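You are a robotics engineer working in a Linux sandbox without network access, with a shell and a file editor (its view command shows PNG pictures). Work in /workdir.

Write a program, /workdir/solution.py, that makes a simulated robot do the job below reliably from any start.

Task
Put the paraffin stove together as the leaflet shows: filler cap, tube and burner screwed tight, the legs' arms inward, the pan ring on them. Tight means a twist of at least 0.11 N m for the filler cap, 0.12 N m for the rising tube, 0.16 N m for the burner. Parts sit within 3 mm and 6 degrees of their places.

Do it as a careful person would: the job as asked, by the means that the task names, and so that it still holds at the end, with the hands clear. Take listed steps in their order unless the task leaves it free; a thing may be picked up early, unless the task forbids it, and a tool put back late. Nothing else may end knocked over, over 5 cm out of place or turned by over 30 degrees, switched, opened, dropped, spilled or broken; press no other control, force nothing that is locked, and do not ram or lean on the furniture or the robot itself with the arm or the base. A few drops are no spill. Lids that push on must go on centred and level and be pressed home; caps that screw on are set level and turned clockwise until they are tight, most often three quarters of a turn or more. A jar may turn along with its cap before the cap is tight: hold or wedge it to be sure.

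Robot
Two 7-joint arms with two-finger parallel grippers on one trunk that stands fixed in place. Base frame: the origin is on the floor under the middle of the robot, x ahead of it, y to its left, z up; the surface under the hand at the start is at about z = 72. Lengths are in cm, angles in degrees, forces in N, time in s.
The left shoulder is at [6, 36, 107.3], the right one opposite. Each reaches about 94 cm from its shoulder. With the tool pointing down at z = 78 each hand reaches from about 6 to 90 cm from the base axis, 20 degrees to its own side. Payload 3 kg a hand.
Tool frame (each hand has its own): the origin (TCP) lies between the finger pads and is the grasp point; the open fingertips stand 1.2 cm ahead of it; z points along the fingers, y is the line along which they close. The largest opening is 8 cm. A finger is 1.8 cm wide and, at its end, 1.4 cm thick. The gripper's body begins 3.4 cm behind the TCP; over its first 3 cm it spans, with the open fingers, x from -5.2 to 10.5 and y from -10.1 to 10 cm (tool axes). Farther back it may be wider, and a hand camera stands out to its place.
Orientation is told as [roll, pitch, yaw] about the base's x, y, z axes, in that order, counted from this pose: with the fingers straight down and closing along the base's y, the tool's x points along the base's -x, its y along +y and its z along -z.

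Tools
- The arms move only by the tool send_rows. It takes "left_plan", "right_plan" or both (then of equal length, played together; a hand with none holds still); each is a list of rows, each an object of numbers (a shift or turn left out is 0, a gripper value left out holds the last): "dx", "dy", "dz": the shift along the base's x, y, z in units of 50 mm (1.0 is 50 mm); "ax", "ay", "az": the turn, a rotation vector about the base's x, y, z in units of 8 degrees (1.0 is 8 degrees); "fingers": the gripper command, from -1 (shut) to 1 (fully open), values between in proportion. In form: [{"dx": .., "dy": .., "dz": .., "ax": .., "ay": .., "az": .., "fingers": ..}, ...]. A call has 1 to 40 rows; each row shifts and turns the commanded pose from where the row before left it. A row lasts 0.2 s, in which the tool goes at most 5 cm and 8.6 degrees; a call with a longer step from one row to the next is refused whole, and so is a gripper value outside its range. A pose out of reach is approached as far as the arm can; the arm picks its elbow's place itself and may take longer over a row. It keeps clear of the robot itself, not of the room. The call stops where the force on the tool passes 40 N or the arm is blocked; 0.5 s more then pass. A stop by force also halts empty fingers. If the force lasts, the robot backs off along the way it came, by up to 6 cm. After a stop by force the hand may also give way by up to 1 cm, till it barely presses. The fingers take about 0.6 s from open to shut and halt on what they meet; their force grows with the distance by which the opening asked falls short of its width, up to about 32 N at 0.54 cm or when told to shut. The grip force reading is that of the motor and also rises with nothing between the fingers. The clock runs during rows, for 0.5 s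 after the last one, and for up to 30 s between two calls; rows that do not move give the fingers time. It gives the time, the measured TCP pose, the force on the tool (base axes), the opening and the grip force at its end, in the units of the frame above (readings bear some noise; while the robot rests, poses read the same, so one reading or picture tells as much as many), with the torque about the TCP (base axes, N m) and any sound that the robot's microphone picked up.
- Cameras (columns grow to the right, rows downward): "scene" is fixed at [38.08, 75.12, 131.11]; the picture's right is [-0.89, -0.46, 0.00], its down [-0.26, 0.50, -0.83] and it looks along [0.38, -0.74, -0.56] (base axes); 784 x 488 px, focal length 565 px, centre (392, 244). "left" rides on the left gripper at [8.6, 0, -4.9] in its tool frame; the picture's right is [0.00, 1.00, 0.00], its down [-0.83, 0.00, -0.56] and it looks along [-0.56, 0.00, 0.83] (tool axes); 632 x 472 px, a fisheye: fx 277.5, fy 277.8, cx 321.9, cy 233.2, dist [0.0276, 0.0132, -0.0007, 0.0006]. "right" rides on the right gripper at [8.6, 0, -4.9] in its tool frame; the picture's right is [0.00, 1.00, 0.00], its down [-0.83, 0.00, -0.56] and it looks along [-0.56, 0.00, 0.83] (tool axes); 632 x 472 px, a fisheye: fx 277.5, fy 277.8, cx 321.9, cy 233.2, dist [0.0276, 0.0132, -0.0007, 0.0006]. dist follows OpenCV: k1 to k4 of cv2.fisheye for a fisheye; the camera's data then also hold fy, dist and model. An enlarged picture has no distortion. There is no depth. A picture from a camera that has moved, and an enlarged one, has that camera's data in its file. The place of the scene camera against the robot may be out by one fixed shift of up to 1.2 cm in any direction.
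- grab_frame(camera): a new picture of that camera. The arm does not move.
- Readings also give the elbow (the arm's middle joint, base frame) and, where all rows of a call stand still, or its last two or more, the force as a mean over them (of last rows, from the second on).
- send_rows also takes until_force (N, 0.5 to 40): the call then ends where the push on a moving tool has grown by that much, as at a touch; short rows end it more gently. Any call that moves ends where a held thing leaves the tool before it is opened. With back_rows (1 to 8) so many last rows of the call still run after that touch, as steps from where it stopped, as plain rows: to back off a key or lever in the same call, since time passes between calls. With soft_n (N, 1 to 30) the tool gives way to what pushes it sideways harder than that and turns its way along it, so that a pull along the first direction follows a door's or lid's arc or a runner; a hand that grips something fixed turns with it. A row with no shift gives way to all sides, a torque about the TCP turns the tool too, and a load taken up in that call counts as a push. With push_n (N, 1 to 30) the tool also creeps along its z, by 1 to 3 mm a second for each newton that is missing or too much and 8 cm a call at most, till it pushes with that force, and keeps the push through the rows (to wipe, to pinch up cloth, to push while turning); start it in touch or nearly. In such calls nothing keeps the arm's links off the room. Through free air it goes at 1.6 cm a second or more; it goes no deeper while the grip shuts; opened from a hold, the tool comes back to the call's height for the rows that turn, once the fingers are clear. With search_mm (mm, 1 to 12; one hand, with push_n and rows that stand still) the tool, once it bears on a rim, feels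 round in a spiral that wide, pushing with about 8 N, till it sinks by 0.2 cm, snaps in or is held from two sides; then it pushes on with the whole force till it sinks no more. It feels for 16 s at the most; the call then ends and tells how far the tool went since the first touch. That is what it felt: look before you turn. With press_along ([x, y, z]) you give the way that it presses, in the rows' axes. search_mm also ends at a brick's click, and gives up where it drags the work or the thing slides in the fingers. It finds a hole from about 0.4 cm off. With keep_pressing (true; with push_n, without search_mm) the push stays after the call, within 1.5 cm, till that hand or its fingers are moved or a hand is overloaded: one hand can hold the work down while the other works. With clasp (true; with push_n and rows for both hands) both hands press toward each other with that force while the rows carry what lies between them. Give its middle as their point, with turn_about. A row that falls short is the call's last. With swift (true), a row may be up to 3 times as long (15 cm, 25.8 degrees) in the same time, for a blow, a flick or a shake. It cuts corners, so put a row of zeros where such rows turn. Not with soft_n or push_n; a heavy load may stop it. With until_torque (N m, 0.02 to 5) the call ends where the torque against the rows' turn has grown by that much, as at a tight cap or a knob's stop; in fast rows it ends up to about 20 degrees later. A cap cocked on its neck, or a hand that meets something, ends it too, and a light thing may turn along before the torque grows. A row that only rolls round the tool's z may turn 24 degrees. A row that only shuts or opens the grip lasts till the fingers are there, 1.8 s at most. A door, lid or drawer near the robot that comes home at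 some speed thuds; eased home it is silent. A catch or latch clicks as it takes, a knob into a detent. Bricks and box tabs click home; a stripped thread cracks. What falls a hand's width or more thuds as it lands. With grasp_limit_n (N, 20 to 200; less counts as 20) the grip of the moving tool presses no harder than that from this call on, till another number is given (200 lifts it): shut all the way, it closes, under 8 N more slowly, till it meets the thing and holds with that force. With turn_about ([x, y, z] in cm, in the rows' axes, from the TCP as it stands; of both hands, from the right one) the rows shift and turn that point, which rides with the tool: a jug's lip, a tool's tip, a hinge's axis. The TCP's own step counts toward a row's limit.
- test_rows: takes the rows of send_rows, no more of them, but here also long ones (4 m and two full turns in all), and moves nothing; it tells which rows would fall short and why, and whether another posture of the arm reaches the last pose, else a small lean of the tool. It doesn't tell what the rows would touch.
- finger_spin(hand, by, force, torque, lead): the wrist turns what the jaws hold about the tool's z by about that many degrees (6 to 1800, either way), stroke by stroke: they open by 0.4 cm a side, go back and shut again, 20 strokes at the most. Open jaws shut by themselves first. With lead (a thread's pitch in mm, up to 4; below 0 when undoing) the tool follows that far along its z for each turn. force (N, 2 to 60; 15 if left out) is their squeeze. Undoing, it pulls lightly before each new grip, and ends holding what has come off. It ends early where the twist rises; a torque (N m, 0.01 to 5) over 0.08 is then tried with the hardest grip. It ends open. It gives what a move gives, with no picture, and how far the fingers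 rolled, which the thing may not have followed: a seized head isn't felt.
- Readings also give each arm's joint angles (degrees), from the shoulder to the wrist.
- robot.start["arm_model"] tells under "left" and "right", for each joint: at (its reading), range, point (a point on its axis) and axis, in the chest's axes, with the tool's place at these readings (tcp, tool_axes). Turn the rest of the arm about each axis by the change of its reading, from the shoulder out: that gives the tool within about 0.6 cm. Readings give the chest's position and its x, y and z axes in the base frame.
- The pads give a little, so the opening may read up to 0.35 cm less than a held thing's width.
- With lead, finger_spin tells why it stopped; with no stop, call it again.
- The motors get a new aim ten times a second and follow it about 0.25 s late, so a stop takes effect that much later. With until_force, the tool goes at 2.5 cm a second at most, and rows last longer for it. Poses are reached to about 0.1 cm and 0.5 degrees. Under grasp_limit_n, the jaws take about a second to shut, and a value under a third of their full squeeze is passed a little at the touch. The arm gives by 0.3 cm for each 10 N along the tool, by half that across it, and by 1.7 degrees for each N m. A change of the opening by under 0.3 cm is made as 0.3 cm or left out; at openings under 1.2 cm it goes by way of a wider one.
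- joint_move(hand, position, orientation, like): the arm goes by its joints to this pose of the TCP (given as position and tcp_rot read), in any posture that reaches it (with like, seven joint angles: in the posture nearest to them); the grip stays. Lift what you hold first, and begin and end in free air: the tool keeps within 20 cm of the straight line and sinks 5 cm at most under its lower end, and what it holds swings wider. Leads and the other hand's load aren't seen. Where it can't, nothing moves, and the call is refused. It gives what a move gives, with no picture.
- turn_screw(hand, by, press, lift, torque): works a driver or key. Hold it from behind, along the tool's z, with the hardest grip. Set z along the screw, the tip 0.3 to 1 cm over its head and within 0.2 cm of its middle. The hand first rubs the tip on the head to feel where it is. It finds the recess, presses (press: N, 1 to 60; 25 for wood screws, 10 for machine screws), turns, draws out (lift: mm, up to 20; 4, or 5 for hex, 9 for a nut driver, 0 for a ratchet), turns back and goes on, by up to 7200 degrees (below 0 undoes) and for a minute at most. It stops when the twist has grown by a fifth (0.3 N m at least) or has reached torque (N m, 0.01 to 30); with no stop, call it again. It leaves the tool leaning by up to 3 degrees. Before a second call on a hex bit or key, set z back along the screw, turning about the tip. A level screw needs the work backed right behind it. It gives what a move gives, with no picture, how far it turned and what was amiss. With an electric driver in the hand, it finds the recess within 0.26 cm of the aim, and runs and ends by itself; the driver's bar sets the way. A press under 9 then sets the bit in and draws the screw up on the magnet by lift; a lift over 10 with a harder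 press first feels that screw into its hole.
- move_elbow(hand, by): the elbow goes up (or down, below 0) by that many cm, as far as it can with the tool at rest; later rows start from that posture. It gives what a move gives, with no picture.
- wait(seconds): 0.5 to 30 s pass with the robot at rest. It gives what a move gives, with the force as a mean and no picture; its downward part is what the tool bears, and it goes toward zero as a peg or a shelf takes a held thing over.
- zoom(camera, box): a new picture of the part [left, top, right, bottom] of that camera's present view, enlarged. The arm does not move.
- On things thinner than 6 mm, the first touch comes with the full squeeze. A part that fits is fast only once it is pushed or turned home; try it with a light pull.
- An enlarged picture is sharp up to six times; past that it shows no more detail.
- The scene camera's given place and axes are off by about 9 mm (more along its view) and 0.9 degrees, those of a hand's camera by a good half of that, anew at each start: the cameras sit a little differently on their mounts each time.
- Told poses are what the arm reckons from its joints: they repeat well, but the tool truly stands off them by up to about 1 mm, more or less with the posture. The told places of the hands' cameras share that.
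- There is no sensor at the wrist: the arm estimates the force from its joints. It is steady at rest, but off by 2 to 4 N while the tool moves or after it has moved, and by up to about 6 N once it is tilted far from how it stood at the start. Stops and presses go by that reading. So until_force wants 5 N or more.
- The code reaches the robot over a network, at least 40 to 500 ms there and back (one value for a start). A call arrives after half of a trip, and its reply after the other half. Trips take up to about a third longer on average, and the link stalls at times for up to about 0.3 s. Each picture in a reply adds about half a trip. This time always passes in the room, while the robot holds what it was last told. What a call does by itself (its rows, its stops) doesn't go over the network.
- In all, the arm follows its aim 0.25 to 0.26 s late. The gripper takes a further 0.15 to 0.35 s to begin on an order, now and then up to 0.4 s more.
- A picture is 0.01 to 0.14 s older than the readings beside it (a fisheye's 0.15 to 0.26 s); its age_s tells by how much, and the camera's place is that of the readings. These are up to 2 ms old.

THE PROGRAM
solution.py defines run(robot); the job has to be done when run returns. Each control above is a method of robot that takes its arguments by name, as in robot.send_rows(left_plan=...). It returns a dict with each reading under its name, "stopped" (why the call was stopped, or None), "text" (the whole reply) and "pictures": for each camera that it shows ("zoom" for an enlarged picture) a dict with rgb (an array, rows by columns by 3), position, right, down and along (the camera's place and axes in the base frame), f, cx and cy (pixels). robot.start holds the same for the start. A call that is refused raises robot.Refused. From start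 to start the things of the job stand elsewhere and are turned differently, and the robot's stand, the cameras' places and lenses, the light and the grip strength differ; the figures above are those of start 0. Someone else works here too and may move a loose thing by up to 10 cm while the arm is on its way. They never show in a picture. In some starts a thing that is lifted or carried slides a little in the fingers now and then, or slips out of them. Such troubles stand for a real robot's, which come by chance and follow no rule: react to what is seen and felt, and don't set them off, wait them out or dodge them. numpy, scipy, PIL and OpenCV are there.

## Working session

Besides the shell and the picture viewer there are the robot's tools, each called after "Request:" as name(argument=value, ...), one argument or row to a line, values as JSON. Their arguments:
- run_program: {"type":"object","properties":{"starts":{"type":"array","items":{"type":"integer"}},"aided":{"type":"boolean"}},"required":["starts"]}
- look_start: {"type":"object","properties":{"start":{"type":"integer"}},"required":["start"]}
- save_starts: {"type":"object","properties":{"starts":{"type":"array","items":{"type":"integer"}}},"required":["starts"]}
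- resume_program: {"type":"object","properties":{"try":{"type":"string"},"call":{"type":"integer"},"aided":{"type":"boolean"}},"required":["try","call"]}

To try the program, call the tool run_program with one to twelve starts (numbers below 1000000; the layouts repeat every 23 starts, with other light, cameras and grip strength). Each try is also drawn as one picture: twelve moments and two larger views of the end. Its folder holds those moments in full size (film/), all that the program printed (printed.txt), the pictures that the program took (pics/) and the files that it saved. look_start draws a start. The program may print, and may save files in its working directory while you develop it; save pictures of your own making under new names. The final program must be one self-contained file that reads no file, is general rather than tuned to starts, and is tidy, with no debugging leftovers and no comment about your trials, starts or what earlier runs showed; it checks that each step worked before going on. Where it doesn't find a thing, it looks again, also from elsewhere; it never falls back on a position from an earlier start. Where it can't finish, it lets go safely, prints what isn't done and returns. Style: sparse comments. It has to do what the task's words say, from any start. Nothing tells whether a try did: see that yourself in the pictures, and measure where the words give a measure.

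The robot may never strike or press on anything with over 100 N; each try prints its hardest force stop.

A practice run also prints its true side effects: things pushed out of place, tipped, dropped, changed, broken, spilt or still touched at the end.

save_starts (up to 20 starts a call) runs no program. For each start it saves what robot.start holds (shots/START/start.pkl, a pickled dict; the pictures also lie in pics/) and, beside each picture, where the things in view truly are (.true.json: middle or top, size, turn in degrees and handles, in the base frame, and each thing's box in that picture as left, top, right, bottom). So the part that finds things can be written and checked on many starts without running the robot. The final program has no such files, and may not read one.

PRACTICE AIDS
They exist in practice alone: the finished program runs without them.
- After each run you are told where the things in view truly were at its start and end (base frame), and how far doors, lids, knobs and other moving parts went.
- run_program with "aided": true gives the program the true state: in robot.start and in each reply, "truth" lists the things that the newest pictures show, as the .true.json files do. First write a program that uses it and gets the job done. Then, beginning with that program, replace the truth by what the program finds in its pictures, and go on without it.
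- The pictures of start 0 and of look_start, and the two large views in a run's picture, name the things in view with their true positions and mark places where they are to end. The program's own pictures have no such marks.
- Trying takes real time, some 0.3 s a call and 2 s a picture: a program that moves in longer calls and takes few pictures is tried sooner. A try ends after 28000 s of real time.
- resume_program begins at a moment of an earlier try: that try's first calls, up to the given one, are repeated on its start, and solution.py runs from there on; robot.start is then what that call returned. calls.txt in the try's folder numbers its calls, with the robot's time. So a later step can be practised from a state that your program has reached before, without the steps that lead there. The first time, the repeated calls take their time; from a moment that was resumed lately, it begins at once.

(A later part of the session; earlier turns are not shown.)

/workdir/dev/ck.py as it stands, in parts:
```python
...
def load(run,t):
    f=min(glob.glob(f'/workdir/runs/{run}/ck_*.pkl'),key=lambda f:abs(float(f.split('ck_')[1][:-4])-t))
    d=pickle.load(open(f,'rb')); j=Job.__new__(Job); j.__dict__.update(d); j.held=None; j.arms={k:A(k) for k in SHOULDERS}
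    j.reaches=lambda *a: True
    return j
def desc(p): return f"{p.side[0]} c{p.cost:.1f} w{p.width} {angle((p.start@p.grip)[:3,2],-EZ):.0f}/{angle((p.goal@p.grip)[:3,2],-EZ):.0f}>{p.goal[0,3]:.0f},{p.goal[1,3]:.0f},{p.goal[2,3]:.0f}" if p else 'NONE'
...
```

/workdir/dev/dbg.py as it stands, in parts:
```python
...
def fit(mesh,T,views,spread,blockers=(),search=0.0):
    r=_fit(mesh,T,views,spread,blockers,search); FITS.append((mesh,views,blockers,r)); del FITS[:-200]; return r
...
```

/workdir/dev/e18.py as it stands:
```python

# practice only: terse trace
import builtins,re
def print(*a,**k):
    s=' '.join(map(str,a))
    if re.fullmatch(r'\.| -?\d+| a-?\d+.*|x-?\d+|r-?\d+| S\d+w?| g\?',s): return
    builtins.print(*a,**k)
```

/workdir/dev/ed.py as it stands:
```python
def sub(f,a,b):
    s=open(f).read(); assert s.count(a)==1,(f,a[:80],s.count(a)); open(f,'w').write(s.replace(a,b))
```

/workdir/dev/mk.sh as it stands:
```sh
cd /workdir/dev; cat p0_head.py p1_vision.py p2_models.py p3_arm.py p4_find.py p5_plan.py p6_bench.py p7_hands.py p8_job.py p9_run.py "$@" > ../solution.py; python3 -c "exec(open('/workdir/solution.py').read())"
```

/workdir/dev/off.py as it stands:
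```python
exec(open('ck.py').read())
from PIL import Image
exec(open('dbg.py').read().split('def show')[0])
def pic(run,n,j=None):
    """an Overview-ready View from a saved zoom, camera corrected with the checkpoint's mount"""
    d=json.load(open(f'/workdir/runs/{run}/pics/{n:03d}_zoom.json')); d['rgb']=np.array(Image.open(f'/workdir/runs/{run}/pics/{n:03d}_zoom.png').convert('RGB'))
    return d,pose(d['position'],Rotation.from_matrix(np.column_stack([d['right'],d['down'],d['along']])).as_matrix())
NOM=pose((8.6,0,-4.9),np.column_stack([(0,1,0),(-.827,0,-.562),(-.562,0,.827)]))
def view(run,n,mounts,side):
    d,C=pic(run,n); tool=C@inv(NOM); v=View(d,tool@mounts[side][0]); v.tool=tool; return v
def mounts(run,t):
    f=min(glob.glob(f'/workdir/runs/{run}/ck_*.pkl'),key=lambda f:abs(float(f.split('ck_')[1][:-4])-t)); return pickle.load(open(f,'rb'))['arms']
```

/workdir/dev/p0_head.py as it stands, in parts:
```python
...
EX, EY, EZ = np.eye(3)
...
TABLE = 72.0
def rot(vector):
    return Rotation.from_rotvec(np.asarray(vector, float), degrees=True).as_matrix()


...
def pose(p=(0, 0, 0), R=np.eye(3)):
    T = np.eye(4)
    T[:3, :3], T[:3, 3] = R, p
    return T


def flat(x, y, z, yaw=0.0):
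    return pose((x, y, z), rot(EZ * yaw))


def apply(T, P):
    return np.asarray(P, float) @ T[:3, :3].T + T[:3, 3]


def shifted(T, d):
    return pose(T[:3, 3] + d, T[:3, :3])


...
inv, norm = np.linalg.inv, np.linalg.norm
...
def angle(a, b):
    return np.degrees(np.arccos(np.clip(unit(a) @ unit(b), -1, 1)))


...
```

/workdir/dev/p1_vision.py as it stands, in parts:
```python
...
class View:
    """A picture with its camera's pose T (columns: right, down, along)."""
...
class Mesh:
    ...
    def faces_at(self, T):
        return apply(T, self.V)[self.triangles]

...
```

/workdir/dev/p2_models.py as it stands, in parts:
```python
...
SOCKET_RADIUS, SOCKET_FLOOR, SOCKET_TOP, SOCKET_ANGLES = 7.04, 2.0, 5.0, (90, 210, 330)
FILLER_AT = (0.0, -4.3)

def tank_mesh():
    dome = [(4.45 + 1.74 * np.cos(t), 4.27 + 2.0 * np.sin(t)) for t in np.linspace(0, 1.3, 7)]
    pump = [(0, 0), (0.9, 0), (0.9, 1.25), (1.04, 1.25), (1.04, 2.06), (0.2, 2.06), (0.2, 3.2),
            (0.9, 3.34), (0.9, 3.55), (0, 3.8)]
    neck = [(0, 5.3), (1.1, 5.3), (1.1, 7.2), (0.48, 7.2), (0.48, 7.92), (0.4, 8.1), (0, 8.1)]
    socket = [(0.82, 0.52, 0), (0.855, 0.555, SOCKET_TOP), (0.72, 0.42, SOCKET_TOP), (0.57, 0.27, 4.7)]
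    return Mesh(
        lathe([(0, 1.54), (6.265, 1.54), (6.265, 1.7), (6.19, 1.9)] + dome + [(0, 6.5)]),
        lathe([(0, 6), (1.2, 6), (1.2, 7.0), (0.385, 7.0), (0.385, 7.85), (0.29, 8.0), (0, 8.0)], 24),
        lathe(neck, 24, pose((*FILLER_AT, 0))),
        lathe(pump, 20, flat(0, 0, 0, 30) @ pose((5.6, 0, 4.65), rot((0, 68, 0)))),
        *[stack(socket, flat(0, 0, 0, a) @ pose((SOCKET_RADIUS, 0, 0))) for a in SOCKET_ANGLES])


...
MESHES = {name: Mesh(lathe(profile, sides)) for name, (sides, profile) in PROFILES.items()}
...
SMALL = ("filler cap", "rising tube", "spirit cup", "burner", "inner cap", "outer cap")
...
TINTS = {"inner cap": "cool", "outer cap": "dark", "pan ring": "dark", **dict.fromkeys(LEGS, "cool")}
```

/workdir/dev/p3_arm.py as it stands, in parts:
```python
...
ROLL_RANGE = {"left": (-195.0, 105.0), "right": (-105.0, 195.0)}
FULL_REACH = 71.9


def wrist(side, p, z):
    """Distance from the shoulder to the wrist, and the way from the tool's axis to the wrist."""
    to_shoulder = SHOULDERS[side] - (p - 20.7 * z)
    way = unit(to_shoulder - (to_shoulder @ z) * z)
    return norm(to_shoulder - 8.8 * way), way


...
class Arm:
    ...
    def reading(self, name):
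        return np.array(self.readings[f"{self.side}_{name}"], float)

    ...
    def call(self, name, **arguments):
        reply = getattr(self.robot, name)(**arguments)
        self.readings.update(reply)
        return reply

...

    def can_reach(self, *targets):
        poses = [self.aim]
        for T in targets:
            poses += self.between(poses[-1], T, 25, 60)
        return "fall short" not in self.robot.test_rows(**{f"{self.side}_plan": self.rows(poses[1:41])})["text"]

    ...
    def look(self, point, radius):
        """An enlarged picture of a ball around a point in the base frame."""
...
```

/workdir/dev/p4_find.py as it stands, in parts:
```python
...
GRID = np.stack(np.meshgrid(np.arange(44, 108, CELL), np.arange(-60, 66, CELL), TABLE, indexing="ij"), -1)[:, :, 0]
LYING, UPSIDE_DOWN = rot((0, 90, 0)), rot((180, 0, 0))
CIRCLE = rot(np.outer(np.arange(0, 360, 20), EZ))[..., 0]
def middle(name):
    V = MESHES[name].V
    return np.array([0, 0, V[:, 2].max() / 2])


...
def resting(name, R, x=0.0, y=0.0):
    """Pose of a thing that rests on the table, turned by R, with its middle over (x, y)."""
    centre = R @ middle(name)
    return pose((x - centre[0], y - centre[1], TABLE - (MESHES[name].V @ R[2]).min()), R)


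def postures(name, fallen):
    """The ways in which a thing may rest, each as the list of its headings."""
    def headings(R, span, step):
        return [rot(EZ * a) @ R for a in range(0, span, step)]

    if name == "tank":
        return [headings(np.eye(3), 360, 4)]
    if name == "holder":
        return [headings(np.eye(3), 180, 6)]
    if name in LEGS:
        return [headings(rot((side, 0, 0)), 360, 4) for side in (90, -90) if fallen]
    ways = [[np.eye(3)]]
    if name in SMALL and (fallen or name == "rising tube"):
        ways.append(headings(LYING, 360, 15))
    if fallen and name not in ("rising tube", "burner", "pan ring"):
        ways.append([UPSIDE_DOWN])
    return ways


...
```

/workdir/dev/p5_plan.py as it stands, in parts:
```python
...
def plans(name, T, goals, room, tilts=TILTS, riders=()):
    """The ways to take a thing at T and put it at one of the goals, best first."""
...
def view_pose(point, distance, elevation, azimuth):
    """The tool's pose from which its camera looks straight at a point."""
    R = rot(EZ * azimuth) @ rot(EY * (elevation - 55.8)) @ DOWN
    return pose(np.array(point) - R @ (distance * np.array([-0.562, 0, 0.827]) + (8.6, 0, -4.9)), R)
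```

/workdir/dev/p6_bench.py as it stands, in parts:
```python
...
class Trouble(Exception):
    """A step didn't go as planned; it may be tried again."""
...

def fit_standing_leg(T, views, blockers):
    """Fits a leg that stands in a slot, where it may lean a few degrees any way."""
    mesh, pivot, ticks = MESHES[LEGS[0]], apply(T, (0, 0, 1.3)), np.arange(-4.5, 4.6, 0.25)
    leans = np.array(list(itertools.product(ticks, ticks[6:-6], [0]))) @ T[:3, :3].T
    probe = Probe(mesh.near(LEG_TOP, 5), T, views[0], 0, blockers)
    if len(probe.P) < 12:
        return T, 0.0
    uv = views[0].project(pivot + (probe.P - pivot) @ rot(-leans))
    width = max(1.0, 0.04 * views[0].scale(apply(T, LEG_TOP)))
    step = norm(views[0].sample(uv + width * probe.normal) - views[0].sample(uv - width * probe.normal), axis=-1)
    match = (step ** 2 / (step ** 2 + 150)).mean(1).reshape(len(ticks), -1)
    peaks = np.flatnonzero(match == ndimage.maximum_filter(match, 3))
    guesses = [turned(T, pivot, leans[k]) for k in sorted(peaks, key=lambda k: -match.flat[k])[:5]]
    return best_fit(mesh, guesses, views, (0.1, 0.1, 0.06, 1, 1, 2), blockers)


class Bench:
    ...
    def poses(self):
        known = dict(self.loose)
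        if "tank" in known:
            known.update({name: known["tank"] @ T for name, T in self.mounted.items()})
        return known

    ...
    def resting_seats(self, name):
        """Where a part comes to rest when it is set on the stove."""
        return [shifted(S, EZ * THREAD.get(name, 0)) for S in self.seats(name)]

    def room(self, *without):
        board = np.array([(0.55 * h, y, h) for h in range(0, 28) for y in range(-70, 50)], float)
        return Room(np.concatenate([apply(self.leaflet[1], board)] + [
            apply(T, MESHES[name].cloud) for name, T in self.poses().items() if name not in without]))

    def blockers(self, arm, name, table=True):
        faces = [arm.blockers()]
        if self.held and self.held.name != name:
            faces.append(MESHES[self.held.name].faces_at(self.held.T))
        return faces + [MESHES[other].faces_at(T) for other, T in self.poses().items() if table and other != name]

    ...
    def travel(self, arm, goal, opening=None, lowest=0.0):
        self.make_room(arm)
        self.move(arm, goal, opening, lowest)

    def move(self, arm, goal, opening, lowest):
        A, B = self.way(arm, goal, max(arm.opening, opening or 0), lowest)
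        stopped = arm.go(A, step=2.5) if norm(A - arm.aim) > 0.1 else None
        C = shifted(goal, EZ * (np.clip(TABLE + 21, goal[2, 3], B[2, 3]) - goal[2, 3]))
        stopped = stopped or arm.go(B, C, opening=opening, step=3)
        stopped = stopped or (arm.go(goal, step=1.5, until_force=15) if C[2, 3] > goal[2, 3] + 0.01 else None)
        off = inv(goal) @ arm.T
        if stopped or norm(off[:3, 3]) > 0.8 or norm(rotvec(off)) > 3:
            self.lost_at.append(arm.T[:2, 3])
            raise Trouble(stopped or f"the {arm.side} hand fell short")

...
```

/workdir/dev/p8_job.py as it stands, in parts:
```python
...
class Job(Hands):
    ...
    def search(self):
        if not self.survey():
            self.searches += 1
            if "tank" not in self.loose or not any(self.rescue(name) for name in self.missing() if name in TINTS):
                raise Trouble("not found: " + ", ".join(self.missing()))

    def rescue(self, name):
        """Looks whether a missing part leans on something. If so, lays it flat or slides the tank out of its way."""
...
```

```bash
cd /workdir/dev; python3 - <<'E'
exec(open('ed.py').read())
sub('p3_arm.py','''FULL_REACH = 71.9
''','''FULL_REACH, STRAIGHT_ELBOW = 71.9, 26.8
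''')
sub('p3_arm.py','''    def can_reach(self, *targets):''','''    def restore_elbow(self):
        """Rows can't bend back an elbow that has gone past straight; its joints can, with the tool staying put."""
        angles = self.reading("joint angles")
        past = STRAIGHT_ELBOW - angles[3]
        if past > 5:
            self.call("joint_move", hand=self.side, position=self.reading("position").tolist(),
                      orientation=self.reading("tcp_rot").tolist(),
                      like=(angles + past * np.array([0, -1.1, 0, 2, 0, -0.9, 0])).tolist())
            self.aim = self.T

    def can_reach(self, *targets):''')
sub('p6_bench.py','''    def move(self, arm, goal, opening, lowest):
''','''    def move(self, arm, goal, opening, lowest):
        arm.restore_elbow()
''')
sub('p4_find.py','''    if fallen and name not in ("rising tube", "burner", "pan ring"):''','''    if fallen and name == "burner":
        ways.append(headings(TIPPED, 360, 15))
    if fallen and name not in ("rising tube", "burner", "pan ring"):''')
sub('p4_find.py','LYING, UPSIDE_DOWN = rot((0, 90, 0)), rot((180, 0, 0))','LYING, TIPPED, UPSIDE_DOWN = rot((0, 90, 0)), rot((0, 69, 0)), rot((180, 0, 0))')
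sub('p6_bench.py','''def fit_standing_leg(T, views, blockers):''','''def fit_on_dome(name, tank, view, blockers, room):
    """The best fit of a small part among the poses in which it could rest on top of the tank."""
    found = [(None, 0.0)]
    ways = [turns[::3] for turns in postures(name, name != "burner")[:2]]
    for radius, count in ((2.5, 10), (4.0, 16)):
        for turn, R in itertools.product(np.arange(count) * 360 / count, itertools.chain(*ways)):
            slope = tank @ flat(0, 0, DOME_TOP, turn) @ pose(R=rot(EY * 3.7))
            T = slope @ shifted(resting(name, R, radius, 0), -EZ * TABLE)
            T, score = fit(MESHES[name], T, [view], (0.5, 0.5, 0.04, 2, 2, 8), blockers, 0.8)
            core = apply(T, middle(name))
            if room.tree.query(core)[0] > 0.4 and norm((core - tank[:3, 3])[:2]) < 5.2:
                found.append((T, score))
    return max(found, key=second)


def fit_standing_leg(T, views, blockers):''')
sub('p2_models.py','FILLER_AT = (0.0, -4.3)','FILLER_AT, DOME_TOP = (0.0, -4.3), 6.5')
sub('p2_models.py','dome + [(0, 6.5)]','dome + [(0, DOME_TOP)]')
E
cat > t37.py <<'E'
exec(open('off.py').read())
import os
def test(run,t,name,ns):
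    j=load(run,t); m=mounts(run,t)
    for n in ns:
        d,C=pic(run,n); side='right' if n<0 else 'left'
        best=None
        for side in m:
            v=view(run,n,m,side); T,s=fit(MESHES['tank'],j.loose['tank'],[v],(.5,.5,.1,0,0,2),[],1)
            if not best or s>best[0]: best=s,v,T
        s,v,tank=best; j.loose['tank']=tank; t0=time.time()
        T,sc=fit_on_dome(name,tank,v,[MESHES[k].faces_at(S) for k,S in j.poses().items()],j.room())
        print(run,n,name,'f%.0f tank%.2f'%(d['f'],s),'score %.2f'%sc,None if T is None else (apply(T,middle(name)),round(angle(T[:3,2],EZ))),'%.0fs'%(time.time()-t0),flush=True)
if __name__=='__main__':
    d=pickle.load(open('/workdir/runs/065_start321/zfinal.pkl','rb')); v=View(d,d['T']); j=load('065_start321',600); print(d['f'])
    for name in ('filler cap','rising tube','spirit cup','inner cap'):
        t0=time.time(); T,sc=fit_on_dome(name,j.loose['tank'],v,[MESHES['tank'].faces_at(j.loose['tank'])],j.room())
        print(name,round(sc,2),apply(T,middle(name)),round(angle(T[:3,2],EZ)),round(time.time()-t0),flush=True)
        if name=='filler cap': print([desc(p) for p in plans(name,T,j.resting_seats(name),j.room())[:3]],[desc(p) for p in plans(name,T,[T],j.room())[:3]])
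    for run,t in (('065_start311',1300),('065_start301',960)):
        d=pickle.load(open(f'/workdir/runs/{run}/zfinal.pkl','rb')); v=View(d,d['T']); j=load(run,t)
        for name in ('filler cap','burner','outer cap'):
            T,sc=fit_on_dome(name,j.loose['tank'],v,[MESHES[k].faces_at(S) for k,S in j.poses().items()],j.room()); print(run,name,round(sc,2),flush=True)
E
OMP_NUM_THREADS=1 timeout 570 python3 t37.py
```

```text
881.9
filler cap 0.82 [66.025  8.021 78.941] 5 3
['r c2.5 w2.13 5/0>69,2,80', 'l c2.6 w2.13 15/10>69,2,80', 'r c2.6 w2.13 5/0>69,2,80'] ['l c4.6 w2.13 16/16>66,8,78', 'l c4.7 w2.13 9/9>66,8,78', 'l c5.0 w2.13 5/5>66,8,78']
rising tube 0.5 [64.687  7.6   80.585] 5 4
spirit cup 0.41 [62.044  7.609 80.424] 94 5
inner cap 0.56 [65.936  7.989 78.884] 6 3
065_start311 filler cap 0.88
065_start311 burner 0.38
065_start311 outer cap 0.58
065_start301 filler cap 0.77
065_start301 burner 0.59
065_start301 outer cap 0.71
```

```bash
cd /workdir/dev; python3 - <<'E'
exec(open('ed.py').read())
s=open('p6_bench.py').read(); a=s.index('def fit_on_dome'); b=s.index('def fit_standing_leg')
open('p6_bench.py','w').write(s[:a]+'''def fit_on_dome(name, tank, view, blockers):
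    """The best fit of a small part among the poses in which it could rest on top of the tank."""
    found, posts = [(None, 0.0)], np.array([(0, 0), FILLER_AT])
    ways = [R for turns in postures(name, name != "burner")[:2] for R in turns[::3]]
    for radius, count in ((2.5, 10), (4.0, 16)):
        for turn, R in itertools.product(np.arange(count) * 360 / count, ways):
            slope = tank @ flat(0, 0, DOME_TOP, turn) @ pose(R=rot(EY * 3.7))
            guess = slope @ shifted(resting(name, R, radius, 0), -EZ * TABLE)
            T, score = fit(MESHES[name], guess, [view], (0.5, 0.5, 0.04, 2, 2, 8), blockers, 0.8)
            gaps = norm(apply(inv(tank) @ T, middle(name))[:2] - posts, axis=1)
            if gaps.min() > 1.9 and gaps[0] < 5.2 and abs(T[2, 3] - guess[2, 3]) < 0.3:
                found.append((T, score))
    return max(found, key=second)


'''+s[b:])
sub('p8_job.py','''            if "tank" not in self.loose or not any(self.rescue(name) for name in self.missing() if name in TINTS):
                raise Trouble("not found: " + ", ".join(self.missing()))
''','''            if "tank" not in self.loose or not (any(self.rescue(name) for name in self.missing() if name in TINTS)
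                                                or self.check_dome()):
                raise Trouble("not found: " + ", ".join(self.missing()))

    def check_dome(self):
        """Looks whether a missing part has come to rest on top of the tank."""
        missing, point = self.missing(), self.loose["tank"][:3, 3] + EZ * DOME_TOP
        arm = self.arms["left" if point[1] > -2 else "right"]
        self.travel(arm, view_pose(point, 28, 64, (-40, 0, 40)[self.searches % 3]), 8, TABLE + 24)
        view = arm.look(point, 8)
        for name in missing:
            if name in SMALL and name in self.upset:
                T, score = fit_on_dome(name, self.loose["tank"], view, self.blockers(arm, name))
                if score > 0.72:
                    self.loose[name] = T
        return self.missing() != missing
''')
E
cat > t37.py <<'E'
exec(open('off.py').read())
for run,t,names in (('065_start321',600,SMALL),('065_start311',1300,SMALL),('065_start301',960,SMALL),('065_start306',960,SMALL)):
    d=pickle.load(open(f'/workdir/runs/{run}/zfinal.pkl','rb')); v=View(d,d['T']); j=load(run,t)
    print(run,[(name[:5],round(fit_on_dome(name,j.loose['tank'],v,[MESHES[k].faces_at(S) for k,S in j.poses().items()])[1],2)) for name in names],flush=True)
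for x,y in ((58,-16),(70,0),(83,0),(83,20),(78,-2),(70,33)):
    p=np.array([x,y,78.5]); side='left' if y>-2 else 'right'
    print((x,y),[round(wrist(side,(T:=view_pose(p,28,64,a))[:3,3],T[:3,2])[0]) for a in (-40,0,40)],round(T[2,3]),end='; ')
E
OMP_NUM_THREADS=1 timeout 570 python3 t37.py; awk 'length>120' p*.py
awk '$2>=136 && $2<=140' ../runs/065_start321/calls.txt | tr '\n' ';'; awk '$2>=895 && $2<=899' ../runs/065_start311/calls.txt| tr '\n' ';'; ls ../runs/065_start3{11,21}/ck_* | sed 's/.*ck_//;s/.pkl//' | tr '\n' ' '; sh mk.sh dbg.py e11.py e18.py
```

```text
065_start321 [('fille', 0.82), ('risin', 0.5), ('spiri', 0.41), ('burne', 0.33), ('inner', 0.56), ('outer', 0.46)]
065_start311 [('fille', 0.88), ('risin', 0.67), ('spiri', 0.9), ('burne', 0.38), ('inner', 0.75), ('outer', 0.58)]
065_start301 [('fille', 0.77), ('risin', 0.6), ('spiri', 0.72), ('burne', 0.59), ('inner', 0.76), ('outer', 0.71)]
065_start306 [('fille', 0.92), ('risin', 0.95), ('spiri', 0.9), ('burne', 0.57), ('inner', 0.86), ('outer', 0.87)]
(58, -16) [48, 47, 47] 98; (70, 0) [64, 64, 65] 98; (83, 0) [76, 76, 76] 98; (83, 20) [70, 70, 70] 98; (78, -2) [71, 71, 70] 98; (70, 33) [55, 55, 55] 98; 67 136.2 s send_rows;68 137.9 s send_rows;487 896.1 s send_rows;488 897.4 s send_rows;0.0 1014.2 109.1 1105.4 115.7 1195.6 120.9 1287.6 145.1 165.2 328.7 368.2 384.6 40.0 422.6 429.9 445.5 474.2 478.0 487.9 516.5 538.8 762.6 793.7 802.5 807.2 836.1 84.2 857.9 885.5 897.4 0.0 128.7 137.9 245.2 334.6 39.7 421.7 510.3 92.7 
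```

```bash
cd /workdir/dev; ls; cat mk.sh; wc -l p*.py; for f in p*.py; do diff -q $f old/v56/$f; done
```

```text
ba.py
ck.py
dbg.py
devtools.py
dims_f.py
dims_l.py
dims_p.py
dims_p2.py
dims_t.py
e1.py
e10.py
e11.py
e12.py
e13.py
e14.py
e15.py
e16.py
e17.py
e18.py
e19.py
e2.py
e3.py
e4.py
e5.py
e6.py
e7.py
e8.py
e9.py
ed.py
lay.py
lib0.py
m1.png
m2.png
mk.sh
mock.py
mont.py
off.py
old
p0_head.py
p1_vision.py
p2_models.py
p3_arm.py
p4_find.py
p5_plan.py
p6_bench.py
p7_hands.py
p8_job.py
p9_run.py
rp.py
sim.py
t1.py
t10.py
t11.py
t12.py
t13.py
t14.py
t15.py
t16.py
t17.py
t18.py
t19.py
t2.py
t20.py
t21.py
t22.py
t23.py
t3.py
t30.py
t31.py
t32.py
t33.py
t34.py
t35.py
t36.py
t37.py
t4.py
t5.py
t6.py
t7.py
t8.py
t9.py
tri.py
cd /workdir/dev; cat p0_head.py p1_vision.py p2_models.py p3_arm.py p4_find.py p5_plan.py p6_bench.py p7_hands.py p8_job.py p9_run.py "$@" > ../solution.py; python3 -c "exec(open('/workdir/solution.py').read())"
   83 p0_head.py
  252 p1_vision.py
   71 p2_models.py
  175 p3_arm.py
  213 p4_find.py
  159 p5_plan.py
  335 p6_bench.py
  396 p7_hands.py
  297 p8_job.py
   25 p9_run.py
 2006 total
Files p2_models.py and old/v56/p2_models.py differ
Files p3_arm.py and old/v56/p3_arm.py differ
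Files p4_find.py and old/v56/p4_find.py differ
Files p6_bench.py and old/v56/p6_bench.py differ
Files p8_job.py and old/v56/p8_job.py differ
```

```bash
cd /workdir/dev; for f in p*.py; do diff -u old/v56/$f $f; done
```

```text
--- old/v56/p2_models.py	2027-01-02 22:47:58.661232488 +0000
+++ p2_models.py	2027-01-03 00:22:17.831219429 +0000
@@ -1,7 +1,7 @@
 # ---------------------------------------------------------------- shapes of the things
 
 SOCKET_RADIUS, SOCKET_FLOOR, SOCKET_TOP, SOCKET_ANGLES = 7.04, 2.0, 5.0, (90, 210, 330)
-FILLER_AT = (0.0, -4.3)
+FILLER_AT, DOME_TOP = (0.0, -4.3), 6.5
 
 
 def tank_mesh():
@@ -11,7 +11,7 @@
     neck = [(0, 5.3), (1.1, 5.3), (1.1, 7.2), (0.48, 7.2), (0.48, 7.92), (0.4, 8.1), (0, 8.1)]
     socket = [(0.82, 0.52, 0), (0.855, 0.555, SOCKET_TOP), (0.72, 0.42, SOCKET_TOP), (0.57, 0.27, 4.7)]
     return Mesh(
-        lathe([(0, 1.54), (6.265, 1.54), (6.265, 1.7), (6.19, 1.9)] + dome + [(0, 6.5)]),
+        lathe([(0, 1.54), (6.265, 1.54), (6.265, 1.7), (6.19, 1.9)] + dome + [(0, DOME_TOP)]),
         lathe([(0, 6), (1.2, 6), (1.2, 7.0), (0.385, 7.0), (0.385, 7.85), (0.29, 8.0), (0, 8.0)], 24),
         lathe(neck, 24, pose((*FILLER_AT, 0))),
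         lathe(pump, 20, flat(0, 0, 0, 30) @ pose((5.6, 0, 4.65), rot((0, 68, 0)))),
--- old/v56/p3_arm.py	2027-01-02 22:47:58.661391298 +0000
+++ p3_arm.py	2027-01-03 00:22:17.827828896 +0000
@@ -2,7 +2,7 @@
 
 SHOULDERS = {"left": np.array([6.0, 36.0, 107.3]), "right": np.array([6.0, -36.0, 107.3])}
 ROLL_RANGE = {"left": (-195.0, 105.0), "right": (-105.0, 195.0)}
-FULL_REACH = 71.9
+FULL_REACH, STRAIGHT_ELBOW = 71.9, 26.8
 
 
 def wrist(side, p, z):
@@ -109,6 +109,16 @@
                 break
             self.follow([nudged(self.aim, 0.8 * miss)])
 
+    def restore_elbow(self):
+        """Rows can't bend back an elbow that has gone past straight; its joints can, with the tool staying put."""
+        angles = self.reading("joint angles")
+        past = STRAIGHT_ELBOW - angles[3]
+        if past > 5:
+            self.call("joint_move", hand=self.side, position=self.reading("position").tolist(),
+                      orientation=self.reading("tcp_rot").tolist(),
+                      like=(angles + past * np.array([0, -1.1, 0, 2, 0, -0.9, 0])).tolist())
+            self.aim = self.T
+
     def can_reach(self, *targets):
         poses = [self.aim]
         for T in targets:
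--- old/v56/p4_find.py	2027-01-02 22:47:58.661535268 +0000
+++ p4_find.py	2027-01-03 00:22:17.829771838 +0000
@@ -2,7 +2,7 @@
 
 CELL = 0.25
 GRID = np.stack(np.meshgrid(np.arange(44, 108, CELL), np.arange(-60, 66, CELL), TABLE, indexing="ij"), -1)[:, :, 0]
-LYING, UPSIDE_DOWN = rot((0, 90, 0)), rot((180, 0, 0))
+LYING, TIPPED, UPSIDE_DOWN = rot((0, 90, 0)), rot((0, 69, 0)), rot((180, 0, 0))
 CIRCLE = rot(np.outer(np.arange(0, 360, 20), EZ))[..., 0]
 
 
@@ -36,6 +36,8 @@
     ways = [[np.eye(3)]]
     if name in SMALL and (fallen or name == "rising tube"):
         ways.append(headings(LYING, 360, 15))
+    if fallen and name == "burner":
+        ways.append(headings(TIPPED, 360, 15))
     if fallen and name not in ("rising tube", "burner", "pan ring"):
         ways.append([UPSIDE_DOWN])
     return ways
--- old/v56/p6_bench.py	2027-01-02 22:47:58.661832388 +0000
+++ p6_bench.py	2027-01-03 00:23:36.052602957 +0000
@@ -46,6 +46,21 @@
     return rival if rival[1] > score + 0.04 else (T, score)
 
 
+def fit_on_dome(name, tank, view, blockers):
+    """The best fit of a small part among the poses in which it could rest on top of the tank."""
+    found, posts = [(None, 0.0)], np.array([(0, 0), FILLER_AT])
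+    ways = [R for turns in postures(name, name != "burner")[:2] for R in turns[::3]]
+    for radius, count in ((2.5, 10), (4.0, 16)):
+        for turn, R in itertools.product(np.arange(count) * 360 / count, ways):
+            slope = tank @ flat(0, 0, DOME_TOP, turn) @ pose(R=rot(EY * 3.7))
+            guess = slope @ shifted(resting(name, R, radius, 0), -EZ * TABLE)
+            T, score = fit(MESHES[name], guess, [view], (0.5, 0.5, 0.04, 2, 2, 8), blockers, 0.8)
+            gaps = norm(apply(inv(tank) @ T, middle(name))[:2] - posts, axis=1)
+            if gaps.min() > 1.9 and gaps[0] < 5.2 and abs(T[2, 3] - guess[2, 3]) < 0.3:
+                found.append((T, score))
+    return max(found, key=second)
+
+
 def fit_standing_leg(T, views, blockers):
     """Fits a leg that stands in a slot, where it may lean a few degrees any way."""
     mesh, pivot, ticks = MESHES[LEGS[0]], apply(T, (0, 0, 1.3)), np.arange(-4.5, 4.6, 0.25)
@@ -175,6 +190,7 @@
         self.move(arm, goal, opening, lowest)
 
     def move(self, arm, goal, opening, lowest):
+        arm.restore_elbow()
         A, B = self.way(arm, goal, max(arm.opening, opening or 0), lowest)
         stopped = arm.go(A, step=2.5) if norm(A - arm.aim) > 0.1 else None
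         C = shifted(goal, EZ * (np.clip(TABLE + 21, goal[2, 3], B[2, 3]) - goal[2, 3]))
--- old/v56/p8_job.py	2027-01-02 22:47:58.662182698 +0000
+++ p8_job.py	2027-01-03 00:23:36.053749768 +0000
@@ -221,9 +221,23 @@
     def search(self):
         if not self.survey():
             self.searches += 1
-            if "tank" not in self.loose or not any(self.rescue(name) for name in self.missing() if name in TINTS):
+            if "tank" not in self.loose or not (any(self.rescue(name) for name in self.missing() if name in TINTS)
+                                                or self.check_dome()):
                 raise Trouble("not found: " + ", ".join(self.missing()))
 
+    def check_dome(self):
+        """Looks whether a missing part has come to rest on top of the tank."""
+        missing, point = self.missing(), self.loose["tank"][:3, 3] + EZ * DOME_TOP
+        arm = self.arms["left" if point[1] > -2 else "right"]
+        self.travel(arm, view_pose(point, 28, 64, (-40, 0, 40)[self.searches % 3]), 8, TABLE + 24)
+        view = arm.look(point, 8)
+        for name in missing:
+            if name in SMALL and name in self.upset:
+                T, score = fit_on_dome(name, self.loose["tank"], view, self.blockers(arm, name))
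+                if score > 0.72:
+                    self.loose[name] = T
+        return self.missing() != missing
+
     def rescue(self, name):
         """Looks whether a missing part leans on something. If so, lays it flat or slides the tank out of its way."""
         T, score = propped_pose(name, self.overviews(), self.margin() > 0.7)
```

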